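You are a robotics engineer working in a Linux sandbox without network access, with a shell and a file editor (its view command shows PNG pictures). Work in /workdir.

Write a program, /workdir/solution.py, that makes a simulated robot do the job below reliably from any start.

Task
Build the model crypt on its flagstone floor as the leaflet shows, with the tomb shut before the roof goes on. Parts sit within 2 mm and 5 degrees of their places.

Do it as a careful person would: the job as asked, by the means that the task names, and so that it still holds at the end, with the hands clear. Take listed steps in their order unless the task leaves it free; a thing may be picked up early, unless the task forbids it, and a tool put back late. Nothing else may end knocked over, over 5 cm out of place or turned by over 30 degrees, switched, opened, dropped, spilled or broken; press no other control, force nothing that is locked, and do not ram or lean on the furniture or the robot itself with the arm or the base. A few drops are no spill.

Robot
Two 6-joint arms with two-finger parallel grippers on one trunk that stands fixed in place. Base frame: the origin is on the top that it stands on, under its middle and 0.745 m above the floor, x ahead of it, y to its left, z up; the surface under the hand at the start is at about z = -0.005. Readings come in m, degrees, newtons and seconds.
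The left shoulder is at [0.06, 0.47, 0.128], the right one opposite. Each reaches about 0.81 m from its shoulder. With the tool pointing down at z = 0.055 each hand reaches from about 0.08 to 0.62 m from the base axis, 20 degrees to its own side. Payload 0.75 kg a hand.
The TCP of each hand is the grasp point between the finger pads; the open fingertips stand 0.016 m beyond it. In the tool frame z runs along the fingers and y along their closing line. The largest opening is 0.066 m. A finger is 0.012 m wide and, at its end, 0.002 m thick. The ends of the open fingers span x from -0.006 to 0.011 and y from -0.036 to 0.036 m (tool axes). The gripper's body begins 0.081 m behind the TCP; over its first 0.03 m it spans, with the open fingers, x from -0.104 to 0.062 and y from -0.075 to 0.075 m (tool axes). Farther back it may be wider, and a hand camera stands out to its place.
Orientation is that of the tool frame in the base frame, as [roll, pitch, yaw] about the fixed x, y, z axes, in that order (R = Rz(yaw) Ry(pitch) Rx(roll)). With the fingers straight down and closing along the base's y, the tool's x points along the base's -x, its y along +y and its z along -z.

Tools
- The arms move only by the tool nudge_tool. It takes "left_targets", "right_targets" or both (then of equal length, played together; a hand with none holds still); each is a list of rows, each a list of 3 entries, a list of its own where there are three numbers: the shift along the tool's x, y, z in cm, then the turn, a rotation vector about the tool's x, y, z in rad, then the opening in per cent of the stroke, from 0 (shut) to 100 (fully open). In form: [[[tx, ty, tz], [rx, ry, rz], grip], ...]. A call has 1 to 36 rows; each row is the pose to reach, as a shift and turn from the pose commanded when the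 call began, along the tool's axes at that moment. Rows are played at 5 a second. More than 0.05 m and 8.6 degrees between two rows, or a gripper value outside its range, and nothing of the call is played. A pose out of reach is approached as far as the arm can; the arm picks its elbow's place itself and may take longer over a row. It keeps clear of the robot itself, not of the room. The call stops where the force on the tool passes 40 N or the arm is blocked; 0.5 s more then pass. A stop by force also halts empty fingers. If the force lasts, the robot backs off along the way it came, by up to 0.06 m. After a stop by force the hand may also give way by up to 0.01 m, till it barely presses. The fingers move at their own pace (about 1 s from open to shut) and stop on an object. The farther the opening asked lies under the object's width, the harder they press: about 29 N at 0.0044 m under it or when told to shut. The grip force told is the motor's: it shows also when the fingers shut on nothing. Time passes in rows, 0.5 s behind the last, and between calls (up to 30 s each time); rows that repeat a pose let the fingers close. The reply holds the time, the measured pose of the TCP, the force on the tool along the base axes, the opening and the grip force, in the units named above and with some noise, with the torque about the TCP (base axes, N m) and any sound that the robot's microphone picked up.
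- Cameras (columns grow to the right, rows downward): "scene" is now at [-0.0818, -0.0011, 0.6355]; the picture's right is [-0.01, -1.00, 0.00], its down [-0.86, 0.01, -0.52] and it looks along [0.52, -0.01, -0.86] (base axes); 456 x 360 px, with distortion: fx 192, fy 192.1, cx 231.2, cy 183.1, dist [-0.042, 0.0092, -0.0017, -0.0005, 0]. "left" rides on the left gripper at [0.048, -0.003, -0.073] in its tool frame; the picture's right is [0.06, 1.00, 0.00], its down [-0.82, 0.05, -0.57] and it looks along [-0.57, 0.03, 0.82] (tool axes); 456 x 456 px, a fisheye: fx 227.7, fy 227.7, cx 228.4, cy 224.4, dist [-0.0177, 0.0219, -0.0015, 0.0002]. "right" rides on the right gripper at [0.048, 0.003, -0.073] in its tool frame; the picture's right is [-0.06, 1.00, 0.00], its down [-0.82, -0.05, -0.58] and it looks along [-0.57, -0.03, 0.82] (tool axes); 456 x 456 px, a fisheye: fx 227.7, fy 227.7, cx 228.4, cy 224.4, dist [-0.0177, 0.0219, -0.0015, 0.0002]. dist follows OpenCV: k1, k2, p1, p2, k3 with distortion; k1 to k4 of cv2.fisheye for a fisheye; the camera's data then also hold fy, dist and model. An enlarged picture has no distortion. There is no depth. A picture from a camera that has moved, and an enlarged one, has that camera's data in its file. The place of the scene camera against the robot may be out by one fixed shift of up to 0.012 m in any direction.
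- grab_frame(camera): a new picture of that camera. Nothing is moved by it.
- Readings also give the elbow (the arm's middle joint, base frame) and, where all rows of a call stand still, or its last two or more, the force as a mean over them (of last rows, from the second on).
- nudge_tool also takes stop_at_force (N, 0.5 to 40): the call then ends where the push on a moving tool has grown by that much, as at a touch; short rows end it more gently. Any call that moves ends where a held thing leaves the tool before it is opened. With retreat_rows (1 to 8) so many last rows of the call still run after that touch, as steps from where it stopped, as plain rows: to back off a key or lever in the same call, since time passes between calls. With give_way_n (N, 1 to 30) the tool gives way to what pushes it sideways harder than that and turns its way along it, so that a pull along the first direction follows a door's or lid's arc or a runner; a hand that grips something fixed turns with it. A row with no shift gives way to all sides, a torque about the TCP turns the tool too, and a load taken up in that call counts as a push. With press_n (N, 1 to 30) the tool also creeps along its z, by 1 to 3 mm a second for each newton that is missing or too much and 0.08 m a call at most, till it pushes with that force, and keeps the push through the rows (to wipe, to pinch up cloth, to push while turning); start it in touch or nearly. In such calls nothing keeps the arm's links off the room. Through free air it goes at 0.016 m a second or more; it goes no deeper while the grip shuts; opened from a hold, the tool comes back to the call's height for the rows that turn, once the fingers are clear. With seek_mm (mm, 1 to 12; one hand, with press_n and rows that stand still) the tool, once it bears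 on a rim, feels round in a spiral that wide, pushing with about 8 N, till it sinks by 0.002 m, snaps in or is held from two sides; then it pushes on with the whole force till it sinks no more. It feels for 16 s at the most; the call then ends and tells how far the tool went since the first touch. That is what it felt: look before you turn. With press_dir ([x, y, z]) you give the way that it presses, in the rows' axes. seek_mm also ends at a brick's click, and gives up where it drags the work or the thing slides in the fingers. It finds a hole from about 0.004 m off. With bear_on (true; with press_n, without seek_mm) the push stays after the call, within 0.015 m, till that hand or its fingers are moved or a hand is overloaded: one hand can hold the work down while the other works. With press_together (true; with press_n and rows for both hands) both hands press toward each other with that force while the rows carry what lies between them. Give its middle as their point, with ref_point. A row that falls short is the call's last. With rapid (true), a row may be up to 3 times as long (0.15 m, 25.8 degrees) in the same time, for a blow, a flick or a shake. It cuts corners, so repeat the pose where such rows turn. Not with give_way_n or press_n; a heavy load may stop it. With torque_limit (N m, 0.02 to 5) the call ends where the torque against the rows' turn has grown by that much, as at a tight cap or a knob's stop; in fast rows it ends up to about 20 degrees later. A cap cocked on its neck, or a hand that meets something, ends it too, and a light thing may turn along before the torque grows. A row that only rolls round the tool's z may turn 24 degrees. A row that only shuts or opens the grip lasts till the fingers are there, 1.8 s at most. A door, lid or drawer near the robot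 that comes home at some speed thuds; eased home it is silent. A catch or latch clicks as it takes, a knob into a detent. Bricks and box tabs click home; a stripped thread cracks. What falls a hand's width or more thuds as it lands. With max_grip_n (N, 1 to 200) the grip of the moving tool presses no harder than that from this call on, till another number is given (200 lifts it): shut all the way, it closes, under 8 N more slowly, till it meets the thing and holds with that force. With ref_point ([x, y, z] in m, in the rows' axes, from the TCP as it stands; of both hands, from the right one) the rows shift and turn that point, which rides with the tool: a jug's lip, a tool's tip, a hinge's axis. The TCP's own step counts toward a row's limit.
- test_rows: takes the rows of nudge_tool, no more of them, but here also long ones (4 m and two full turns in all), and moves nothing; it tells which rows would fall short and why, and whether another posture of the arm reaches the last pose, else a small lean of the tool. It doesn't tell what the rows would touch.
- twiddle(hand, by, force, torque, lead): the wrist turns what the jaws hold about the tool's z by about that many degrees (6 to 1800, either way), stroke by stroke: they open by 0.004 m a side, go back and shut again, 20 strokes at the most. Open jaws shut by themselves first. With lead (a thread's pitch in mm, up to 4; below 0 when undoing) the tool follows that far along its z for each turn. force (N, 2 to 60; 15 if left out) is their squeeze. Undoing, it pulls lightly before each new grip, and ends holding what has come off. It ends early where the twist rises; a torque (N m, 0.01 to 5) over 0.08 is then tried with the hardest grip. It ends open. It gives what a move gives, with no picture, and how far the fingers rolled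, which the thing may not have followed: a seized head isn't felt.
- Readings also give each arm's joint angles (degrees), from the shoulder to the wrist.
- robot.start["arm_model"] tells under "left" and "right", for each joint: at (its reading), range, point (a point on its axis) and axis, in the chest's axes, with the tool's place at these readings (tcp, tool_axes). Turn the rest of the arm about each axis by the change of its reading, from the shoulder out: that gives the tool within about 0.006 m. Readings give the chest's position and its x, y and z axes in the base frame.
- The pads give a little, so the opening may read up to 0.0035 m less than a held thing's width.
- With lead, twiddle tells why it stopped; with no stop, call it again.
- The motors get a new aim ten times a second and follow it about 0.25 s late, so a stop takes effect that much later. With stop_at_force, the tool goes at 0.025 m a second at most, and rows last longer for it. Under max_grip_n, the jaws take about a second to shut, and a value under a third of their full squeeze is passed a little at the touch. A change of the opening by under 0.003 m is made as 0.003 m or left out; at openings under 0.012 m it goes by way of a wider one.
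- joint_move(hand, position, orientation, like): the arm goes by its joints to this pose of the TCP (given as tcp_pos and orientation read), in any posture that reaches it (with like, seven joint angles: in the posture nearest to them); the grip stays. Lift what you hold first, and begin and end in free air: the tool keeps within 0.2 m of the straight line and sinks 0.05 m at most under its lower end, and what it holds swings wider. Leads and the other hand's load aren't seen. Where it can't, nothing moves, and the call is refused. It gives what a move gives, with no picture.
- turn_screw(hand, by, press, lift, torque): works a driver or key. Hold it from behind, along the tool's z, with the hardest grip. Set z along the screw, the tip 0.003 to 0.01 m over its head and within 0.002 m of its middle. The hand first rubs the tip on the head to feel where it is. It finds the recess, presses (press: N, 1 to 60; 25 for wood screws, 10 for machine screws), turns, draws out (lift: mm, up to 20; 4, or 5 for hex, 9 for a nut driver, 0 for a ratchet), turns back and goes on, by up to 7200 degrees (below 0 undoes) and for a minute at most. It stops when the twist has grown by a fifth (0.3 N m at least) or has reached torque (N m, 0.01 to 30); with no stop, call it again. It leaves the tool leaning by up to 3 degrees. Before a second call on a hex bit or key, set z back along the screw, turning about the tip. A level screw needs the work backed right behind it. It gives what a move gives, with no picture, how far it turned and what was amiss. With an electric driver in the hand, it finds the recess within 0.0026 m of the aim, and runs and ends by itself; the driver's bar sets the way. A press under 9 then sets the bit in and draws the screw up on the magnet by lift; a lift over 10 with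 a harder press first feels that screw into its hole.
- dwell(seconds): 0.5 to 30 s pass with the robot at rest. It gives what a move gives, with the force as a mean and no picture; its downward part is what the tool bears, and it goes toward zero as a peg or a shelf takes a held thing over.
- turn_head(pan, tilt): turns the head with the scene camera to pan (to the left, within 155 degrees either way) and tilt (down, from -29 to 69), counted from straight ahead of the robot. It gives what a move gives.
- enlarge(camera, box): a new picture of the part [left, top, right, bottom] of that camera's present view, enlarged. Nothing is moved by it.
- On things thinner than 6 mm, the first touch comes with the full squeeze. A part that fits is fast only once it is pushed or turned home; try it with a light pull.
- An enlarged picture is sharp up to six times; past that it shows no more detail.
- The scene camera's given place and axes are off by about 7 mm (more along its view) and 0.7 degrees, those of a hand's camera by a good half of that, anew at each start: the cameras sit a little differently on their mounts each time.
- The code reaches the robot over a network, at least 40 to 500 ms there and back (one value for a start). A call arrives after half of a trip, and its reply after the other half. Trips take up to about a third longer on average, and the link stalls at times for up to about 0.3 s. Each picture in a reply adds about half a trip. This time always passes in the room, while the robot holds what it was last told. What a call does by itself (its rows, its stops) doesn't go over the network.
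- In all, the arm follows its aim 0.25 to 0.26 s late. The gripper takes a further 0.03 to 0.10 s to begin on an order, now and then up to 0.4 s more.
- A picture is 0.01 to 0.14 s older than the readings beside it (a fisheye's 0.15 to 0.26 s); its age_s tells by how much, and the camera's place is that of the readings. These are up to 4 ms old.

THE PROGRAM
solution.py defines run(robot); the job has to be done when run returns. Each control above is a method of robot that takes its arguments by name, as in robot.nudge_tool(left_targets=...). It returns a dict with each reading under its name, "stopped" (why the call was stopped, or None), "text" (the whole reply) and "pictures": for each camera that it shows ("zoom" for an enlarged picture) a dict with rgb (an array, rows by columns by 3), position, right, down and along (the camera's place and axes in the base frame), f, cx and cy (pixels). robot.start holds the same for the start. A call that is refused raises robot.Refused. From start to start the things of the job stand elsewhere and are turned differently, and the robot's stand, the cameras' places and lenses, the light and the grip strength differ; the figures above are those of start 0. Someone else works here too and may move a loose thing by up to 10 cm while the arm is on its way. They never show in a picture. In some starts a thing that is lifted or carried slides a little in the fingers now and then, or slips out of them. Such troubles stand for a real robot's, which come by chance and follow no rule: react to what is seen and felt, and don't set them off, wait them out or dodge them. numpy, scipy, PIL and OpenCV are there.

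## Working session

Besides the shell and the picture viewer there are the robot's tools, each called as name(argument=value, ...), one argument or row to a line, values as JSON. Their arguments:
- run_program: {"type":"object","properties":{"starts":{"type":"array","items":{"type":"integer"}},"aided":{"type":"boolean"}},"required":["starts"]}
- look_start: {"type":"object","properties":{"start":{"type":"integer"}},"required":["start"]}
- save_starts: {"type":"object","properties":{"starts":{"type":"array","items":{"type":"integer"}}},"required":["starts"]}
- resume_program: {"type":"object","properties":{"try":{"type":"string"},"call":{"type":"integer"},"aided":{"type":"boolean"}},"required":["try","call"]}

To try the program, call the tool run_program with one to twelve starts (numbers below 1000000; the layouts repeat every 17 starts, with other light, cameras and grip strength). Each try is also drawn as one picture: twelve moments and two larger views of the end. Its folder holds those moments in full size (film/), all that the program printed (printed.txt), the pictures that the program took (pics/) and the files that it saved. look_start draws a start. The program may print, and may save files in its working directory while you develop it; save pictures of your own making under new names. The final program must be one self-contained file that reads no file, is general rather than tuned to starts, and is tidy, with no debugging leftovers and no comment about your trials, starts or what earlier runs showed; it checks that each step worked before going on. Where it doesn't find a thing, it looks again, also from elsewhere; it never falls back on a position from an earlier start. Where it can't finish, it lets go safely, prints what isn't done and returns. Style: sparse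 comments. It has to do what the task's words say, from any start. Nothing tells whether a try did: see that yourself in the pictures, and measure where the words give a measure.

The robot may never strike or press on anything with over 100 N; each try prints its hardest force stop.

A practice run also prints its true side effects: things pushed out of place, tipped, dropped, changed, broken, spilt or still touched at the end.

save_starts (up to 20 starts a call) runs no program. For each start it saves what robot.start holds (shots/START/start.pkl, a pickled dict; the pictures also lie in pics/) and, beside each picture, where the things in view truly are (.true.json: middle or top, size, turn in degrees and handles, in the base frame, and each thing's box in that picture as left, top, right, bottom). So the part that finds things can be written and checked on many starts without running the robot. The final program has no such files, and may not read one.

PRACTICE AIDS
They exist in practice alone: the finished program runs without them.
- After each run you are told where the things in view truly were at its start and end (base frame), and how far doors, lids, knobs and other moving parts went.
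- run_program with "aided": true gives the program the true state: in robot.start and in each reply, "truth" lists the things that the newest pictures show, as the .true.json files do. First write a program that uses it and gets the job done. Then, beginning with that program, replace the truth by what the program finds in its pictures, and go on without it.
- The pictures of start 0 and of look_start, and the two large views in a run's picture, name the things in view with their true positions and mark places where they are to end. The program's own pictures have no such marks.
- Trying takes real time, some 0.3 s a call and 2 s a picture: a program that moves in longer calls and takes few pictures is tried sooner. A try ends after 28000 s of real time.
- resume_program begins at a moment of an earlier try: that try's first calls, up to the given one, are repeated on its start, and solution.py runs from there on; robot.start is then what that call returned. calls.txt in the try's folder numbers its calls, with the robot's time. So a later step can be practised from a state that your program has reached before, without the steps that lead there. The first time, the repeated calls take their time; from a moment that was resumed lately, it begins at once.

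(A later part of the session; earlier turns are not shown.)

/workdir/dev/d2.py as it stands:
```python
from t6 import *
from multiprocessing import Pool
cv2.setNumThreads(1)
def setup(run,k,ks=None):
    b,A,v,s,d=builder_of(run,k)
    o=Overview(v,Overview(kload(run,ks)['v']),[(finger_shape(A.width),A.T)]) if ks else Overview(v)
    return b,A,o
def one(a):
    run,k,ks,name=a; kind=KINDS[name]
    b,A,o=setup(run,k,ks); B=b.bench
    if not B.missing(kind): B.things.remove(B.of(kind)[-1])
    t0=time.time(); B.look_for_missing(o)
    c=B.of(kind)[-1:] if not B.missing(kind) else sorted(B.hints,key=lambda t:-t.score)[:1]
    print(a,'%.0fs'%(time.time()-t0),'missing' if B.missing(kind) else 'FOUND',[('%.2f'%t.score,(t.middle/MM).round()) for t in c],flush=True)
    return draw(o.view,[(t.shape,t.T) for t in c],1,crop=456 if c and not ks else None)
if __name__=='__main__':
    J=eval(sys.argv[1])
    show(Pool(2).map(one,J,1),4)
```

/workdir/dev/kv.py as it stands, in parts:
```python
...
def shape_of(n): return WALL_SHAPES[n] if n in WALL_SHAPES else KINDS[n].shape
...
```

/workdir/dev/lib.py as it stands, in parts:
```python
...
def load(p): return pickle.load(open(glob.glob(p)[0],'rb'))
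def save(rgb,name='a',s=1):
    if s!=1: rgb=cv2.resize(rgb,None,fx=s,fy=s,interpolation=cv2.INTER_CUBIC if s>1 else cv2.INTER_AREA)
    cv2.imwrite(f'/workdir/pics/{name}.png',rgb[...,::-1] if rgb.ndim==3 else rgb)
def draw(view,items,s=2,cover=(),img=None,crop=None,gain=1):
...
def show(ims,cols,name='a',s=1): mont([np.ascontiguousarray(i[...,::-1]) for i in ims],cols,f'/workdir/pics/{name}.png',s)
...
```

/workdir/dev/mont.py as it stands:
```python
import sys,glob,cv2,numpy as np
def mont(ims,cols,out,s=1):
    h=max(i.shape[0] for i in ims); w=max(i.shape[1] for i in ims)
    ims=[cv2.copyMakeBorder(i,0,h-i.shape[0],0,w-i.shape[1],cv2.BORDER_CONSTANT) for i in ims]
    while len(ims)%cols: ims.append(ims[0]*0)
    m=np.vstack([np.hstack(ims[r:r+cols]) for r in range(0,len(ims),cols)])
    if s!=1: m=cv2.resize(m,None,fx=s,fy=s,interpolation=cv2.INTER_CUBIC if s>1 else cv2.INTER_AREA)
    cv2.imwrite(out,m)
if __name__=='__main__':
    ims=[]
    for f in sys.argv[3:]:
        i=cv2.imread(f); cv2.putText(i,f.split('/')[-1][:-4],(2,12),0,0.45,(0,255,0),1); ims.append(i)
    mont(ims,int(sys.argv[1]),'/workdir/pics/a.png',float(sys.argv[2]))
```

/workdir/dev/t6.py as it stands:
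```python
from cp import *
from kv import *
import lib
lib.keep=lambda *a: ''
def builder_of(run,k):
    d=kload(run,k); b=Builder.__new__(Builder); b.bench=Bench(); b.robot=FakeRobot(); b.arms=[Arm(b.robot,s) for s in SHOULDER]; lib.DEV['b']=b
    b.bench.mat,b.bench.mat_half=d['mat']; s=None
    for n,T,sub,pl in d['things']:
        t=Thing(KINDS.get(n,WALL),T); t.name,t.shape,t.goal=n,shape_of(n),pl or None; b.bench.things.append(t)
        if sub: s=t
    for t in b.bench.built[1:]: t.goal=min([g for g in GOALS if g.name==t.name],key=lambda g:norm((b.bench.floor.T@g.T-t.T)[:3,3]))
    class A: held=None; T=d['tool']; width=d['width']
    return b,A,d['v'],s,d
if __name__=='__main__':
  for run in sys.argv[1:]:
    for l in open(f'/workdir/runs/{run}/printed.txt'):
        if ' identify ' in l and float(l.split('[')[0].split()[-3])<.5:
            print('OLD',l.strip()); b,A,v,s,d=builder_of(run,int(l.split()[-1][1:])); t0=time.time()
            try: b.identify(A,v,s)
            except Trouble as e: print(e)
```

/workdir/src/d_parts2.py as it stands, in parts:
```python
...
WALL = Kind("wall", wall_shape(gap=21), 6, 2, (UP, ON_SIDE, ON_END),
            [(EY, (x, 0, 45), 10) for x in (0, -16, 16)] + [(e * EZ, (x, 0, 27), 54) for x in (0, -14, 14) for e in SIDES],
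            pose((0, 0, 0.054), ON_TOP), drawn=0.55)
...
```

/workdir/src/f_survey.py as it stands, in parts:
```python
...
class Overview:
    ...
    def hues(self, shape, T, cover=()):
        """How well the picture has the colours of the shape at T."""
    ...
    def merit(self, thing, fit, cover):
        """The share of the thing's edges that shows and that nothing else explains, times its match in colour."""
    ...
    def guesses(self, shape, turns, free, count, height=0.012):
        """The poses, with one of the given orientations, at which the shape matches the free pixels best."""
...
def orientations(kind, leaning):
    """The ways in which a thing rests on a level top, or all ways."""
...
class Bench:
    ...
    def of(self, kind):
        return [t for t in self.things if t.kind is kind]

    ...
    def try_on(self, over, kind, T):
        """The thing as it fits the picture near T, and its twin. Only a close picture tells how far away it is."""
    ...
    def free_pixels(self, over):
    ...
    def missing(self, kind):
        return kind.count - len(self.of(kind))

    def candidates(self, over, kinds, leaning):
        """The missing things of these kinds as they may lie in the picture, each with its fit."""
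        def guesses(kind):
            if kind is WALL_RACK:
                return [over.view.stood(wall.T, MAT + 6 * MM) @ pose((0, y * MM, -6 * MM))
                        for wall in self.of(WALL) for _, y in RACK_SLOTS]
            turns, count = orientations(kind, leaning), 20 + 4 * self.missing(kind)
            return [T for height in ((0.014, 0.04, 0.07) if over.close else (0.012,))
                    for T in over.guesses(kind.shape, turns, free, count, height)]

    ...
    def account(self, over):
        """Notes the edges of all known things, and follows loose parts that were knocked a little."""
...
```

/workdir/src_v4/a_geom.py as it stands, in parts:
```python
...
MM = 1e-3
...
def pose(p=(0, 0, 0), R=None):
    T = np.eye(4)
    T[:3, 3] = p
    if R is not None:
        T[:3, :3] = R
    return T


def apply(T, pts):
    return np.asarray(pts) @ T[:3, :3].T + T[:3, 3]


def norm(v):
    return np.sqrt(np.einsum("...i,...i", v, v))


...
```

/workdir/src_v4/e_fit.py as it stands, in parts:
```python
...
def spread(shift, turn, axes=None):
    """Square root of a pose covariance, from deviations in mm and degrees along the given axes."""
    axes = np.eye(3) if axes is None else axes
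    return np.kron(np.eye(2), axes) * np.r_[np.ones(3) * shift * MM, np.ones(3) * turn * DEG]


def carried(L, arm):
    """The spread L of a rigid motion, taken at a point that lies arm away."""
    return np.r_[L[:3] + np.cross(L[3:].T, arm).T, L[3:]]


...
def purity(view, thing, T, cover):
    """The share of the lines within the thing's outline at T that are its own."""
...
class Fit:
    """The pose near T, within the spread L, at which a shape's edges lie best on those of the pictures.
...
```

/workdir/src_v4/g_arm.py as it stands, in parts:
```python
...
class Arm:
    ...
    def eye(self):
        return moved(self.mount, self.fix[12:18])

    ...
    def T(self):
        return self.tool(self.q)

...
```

View /workdir/pics/a.png

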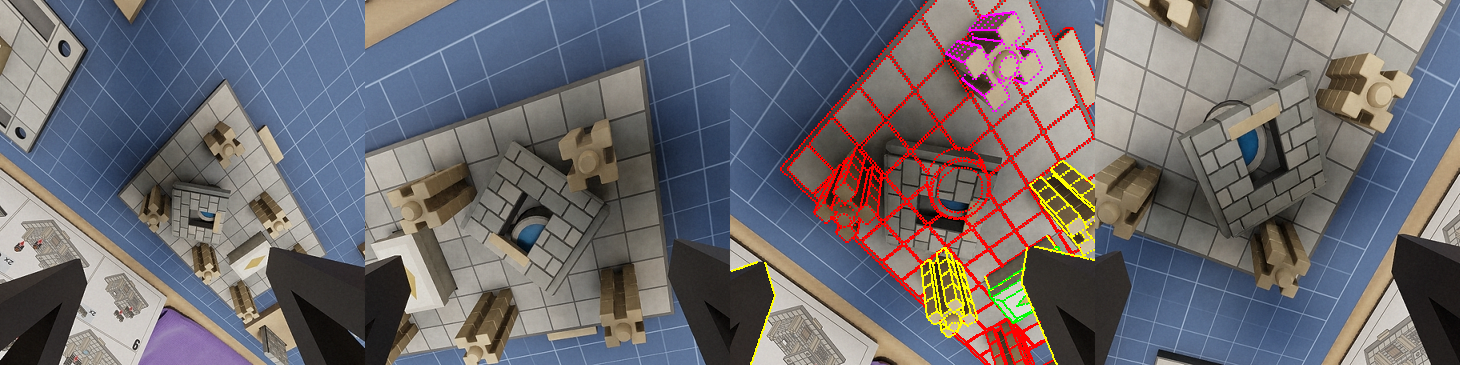

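```bash
cd /workdir/dev && cat > d5.py <<'E'
from d2 import *
import lib
lib.note=lambda *a:None
CASES=[('038_start124',99,(101,102,103),'window wall',(418,-42,40)),('036_start120',76,(78,79,80),'plain wall',(451,13,51)),('031_start123',1,(2,3,4),'lid',(421,74,35)),('033_start128',1,(2,3,4),'lid',(439.5,267,35)),('032_start119',1,(2,3,4),'lid',(425,8,31))]
def truth(c):
    run,ks,K,name,p=c; f=f'true_{run}_{K[0]}.npy'
    if os.path.exists(f): return np.load(f)
    S=[setup(run,k,ks) for k in K]; B=S[0][0].bench; sh=shape_of(name); kind=KINDS.get(name,WALL)
    if not B.missing(kind): B.things.remove(B.of(kind)[-1])
    cover=B.cover(); F=[Fit(sh,pose(np.array(p)*MM,R)@pose(-sh.middle),carried(spread(4,10),-R@sh.middle),[(S[0][2].view,cover)]) for R in Rotation.random(500,random_state=1).as_matrix()]
    F=sorted(F,key=lambda f:-f.score*f.share)[:25]
    F=[Fit(sh,f.T,spread(3,5),[(s[2].view,cover) for s in S]) for f in F]; T=max(F,key=lambda f:f.score).T; np.save(f,T); return T
def near(kind,A,T): return min(norm(apply(A,kind.shape.vertices)-apply(T@tw@U_,kind.shape.vertices)).mean()/MM for U_ in kind.turns for tw in [np.eye(4)]+([kind.twin] if kind.twin is not None else []))
def one(c):
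    run,ks,K,name,p=c; T=truth(c); kind=KINDS.get(name,WALL); out=[f'{run} {name} {(apply(T,kind.shape.middle)/MM).round()}']
    for k in K:
        b,A,o=setup(run,k,ks); B=b.bench
        if not B.missing(kind): B.things.remove(B.of(kind)[-1])
        B.account(o); G=[]; og=o.guesses
        def g(*a): r=og(*a); G.extend(r); return r
        o.guesses=g; C=B.candidates(o,[kind],True); cover=B.cover()
        for t,f in C: t.score=o.merit(t,f,cover)*purity(o.view,t,t.T,cover)
        C.sort(key=lambda c:-c[0].score); d=[near(kind,t.T,T) for t,f in C]
        tr=[(round(f.score,2),round(o.hues(t.shape,t.T,cover),2),round(o.merit(t,f,cover),2),round(purity(o.view,t,t.T,cover),2)) for t,f in B.try_on(o,B.wanted(kind)[0] if hasattr(B,'wanted') else kind,T)]
        out.append(f' k{k} guess {min([near(kind,X,T) for X in G]+[99]):.0f}/{len(G)} cand {[(i,round(float(x)),round(float(C[i][0].score),2)) for i,x in enumerate(d) if x<7][:2]} top {C[0][0].score:.2f} true {np.array(tr).ravel()}')
    print('\n'.join(out),flush=True)
    return draw(o.view,[(shape_of(name),T)],1)
if __name__=='__main__': show(Pool(2).map(one,CASES,1),5,s=.7)
E
rm -f ../pics/a.png; timeout 570 python3 d5.py
```

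```text
038_start124 window wall [417. -42.  40.]
 k101 guess 36/43 cand [] top 0.18 true [0.63 0.24 0.12 0.88 0.56 0.23 0.11 0.77]
 k102 guess 28/42 cand [] top 0.27 true [0.66 0.72 0.36 0.99 0.58 0.71 0.35 0.87]
 k103 guess 23/33 cand [] top 0.31 true [0.62 0.69 0.35 0.99 0.55 0.68 0.34 0.88]
036_start120 plain wall [451.  14.  51.]
 k78 guess 35/30 cand [] top 0.40 true [0.63 0.89 0.48 0.87 0.58 0.9  0.51 0.77]
 k79 guess 9/43 cand [(0, 0, 0.49), (1, 0, 0.49)] top 0.49 true [0.63 0.93 0.51 0.96 0.56 0.94 0.5  0.85]
 k80 guess 37/44 cand [] top 0.33 true [0.61 0.9  0.4  0.87 0.55 0.91 0.4  0.77]
031_start123 lid [421.  75.  35.]
 k2 guess 25/69 cand [] top 0.18 true []
 k3 guess 23/70 cand [] top 0.14 true []
 k4 guess 23/58 cand [] top 0.14 true [0.53 0.57 0.28 0.73]
033_start128 lid [439. 267.  35.]
 k2 guess 13/63 cand [(1, 6, 0.21)] top 0.31 true [0.61 0.69 0.38 0.89]
 k3 guess 10/61 cand [(0, 4, 0.44), (1, 6, 0.39)] top 0.44 true [0.66 0.79 0.44 0.98]
 k4 guess 33/68 cand [] top 0.15 true [0.59 0.13 0.07 0.86]
032_start119 lid [425.   8.  31.]
 k2 guess 14/33 cand [(0, 1, 0.51), (1, 1, 0.51)] top 0.51 true [0.64 0.91 0.51 1.  ]
 k3 guess 16/35 cand [(0, 4, 0.21)] top 0.21 true [0.58 0.67 0.2  1.  ]
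 k4 guess 14/40 cand [(0, 0, 0.41), (1, 1, 0.41)] top 0.41 true [0.59 0.96 0.41 1.  ]
```

```bash
cd /workdir/dev && cat > d6.py <<'E'
from d5 import *
ims=[]
for c in (CASES[0],CASES[2]):
    run,ks,K,name,p=c; T=truth(c); kind=KINDS.get(name,WALL)
    for k in K[1:]:
        b,A,o=setup(run,k,ks); B=b.bench
        if not B.missing(kind): B.things.remove(B.of(kind)[-1])
        B.account(o); G=o.guesses(kind.shape,orientations(kind,True),B.free_pixels(o),24,.04)
        sc=list(o.levels)[0]; m=o.levels[sc]; print(sc,m.shape)
        up=lambda x:cv2.resize((np.clip(x,0,1)*255).astype(np.uint8),(456,456),interpolation=cv2.INTER_NEAREST)
        uv,w=o.view.lines; L=np.zeros((456,456,3),np.uint8); L[uv[:,1],uv[:,0]]=(w[:,None]*255*np.where(o.known[uv[:,1],uv[:,0]][:,None]>0,(1,0,0),(1,1,1)))
        ims+=[draw(o.view,[(kind.shape,X) for X in G[:2]],1),up(np.stack([m[:3].max(0),m[3:6].max(0),m[6:8].max(0)],-1)),up(np.stack([m[8],m[16],m[9]],-1)),L]
show(ims,4,s=.7)
E
rm -f ../pics/a.png; timeout 570 python3 d6.py
```

```text
4.0 (18, 114, 114)
4.0 (18, 114, 114)
2.8284271247461903 (18, 161, 161)
2.8284271247461903 (18, 161, 161)
```

View /workdir/pics/a.png

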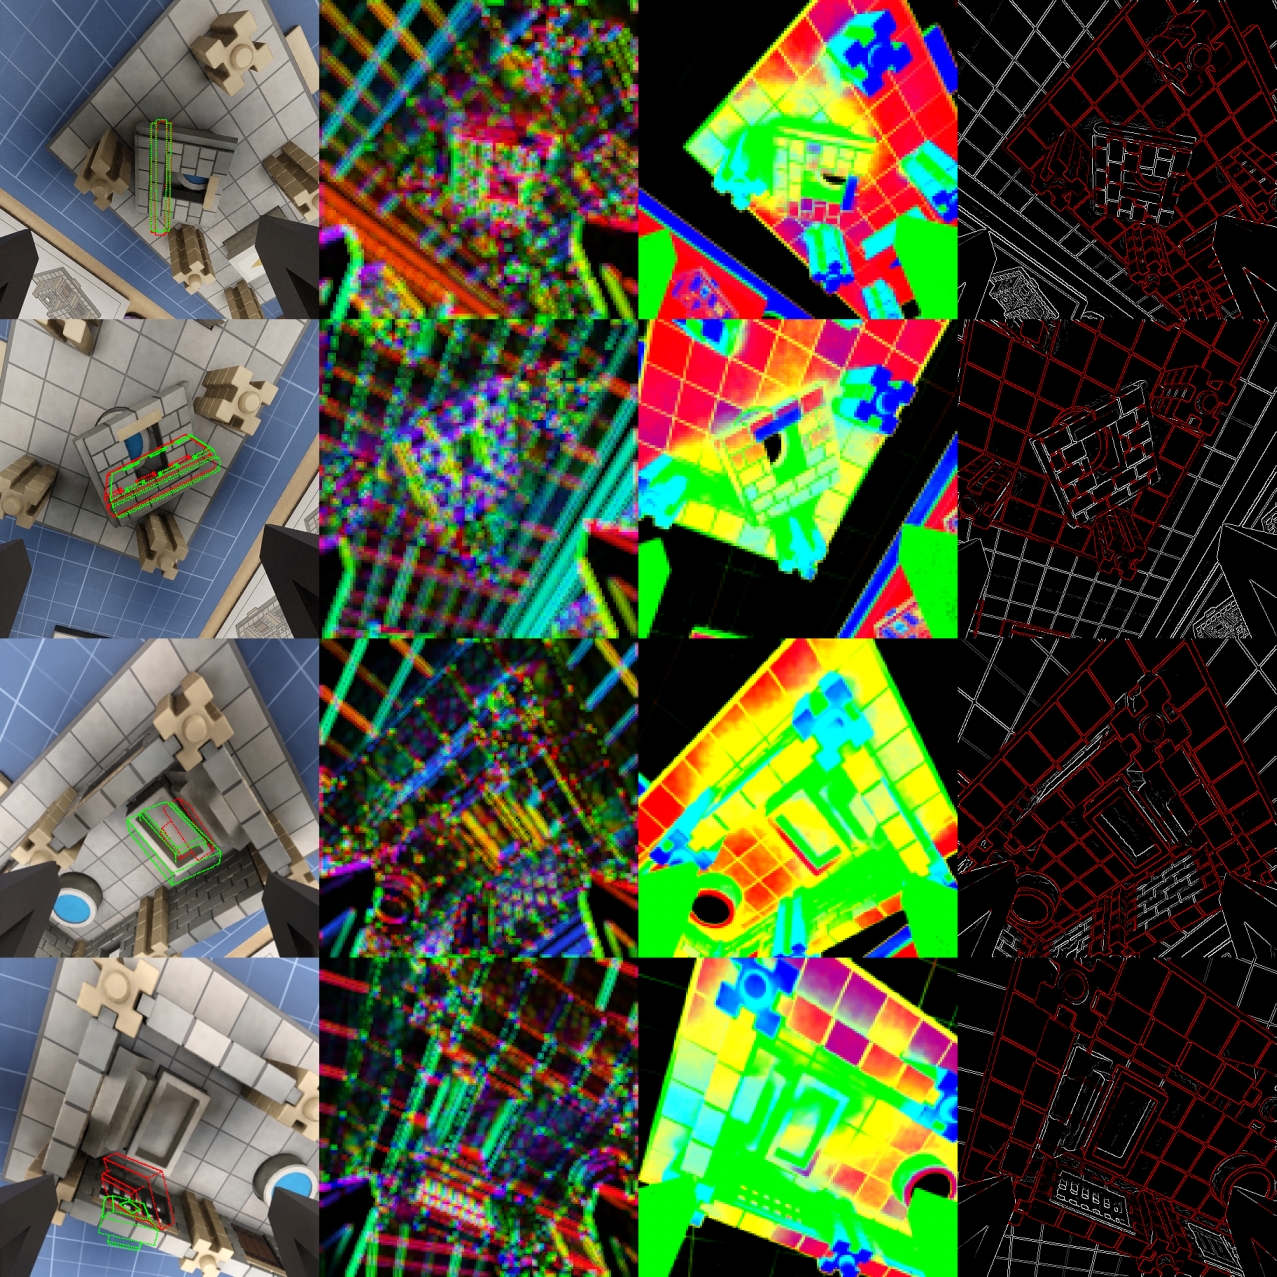

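```bash
cd /workdir && ls && wc -l src/*.py
```

```text
dev
pics
runs
shots
solution.py
src
src_v1
src_v2
src_v3
src_v4
start0
   135 src/a_geom.py
    70 src/b_view.py
   162 src/c_shape.py
   156 src/d_parts.py
   116 src/d_parts2.py
   183 src/e_fit.py
   412 src/f_survey.py
   254 src/g_arm.py
   284 src/h_plan.py
   572 src/i_build.py
    41 src/z_dev.py
  2385 total
```

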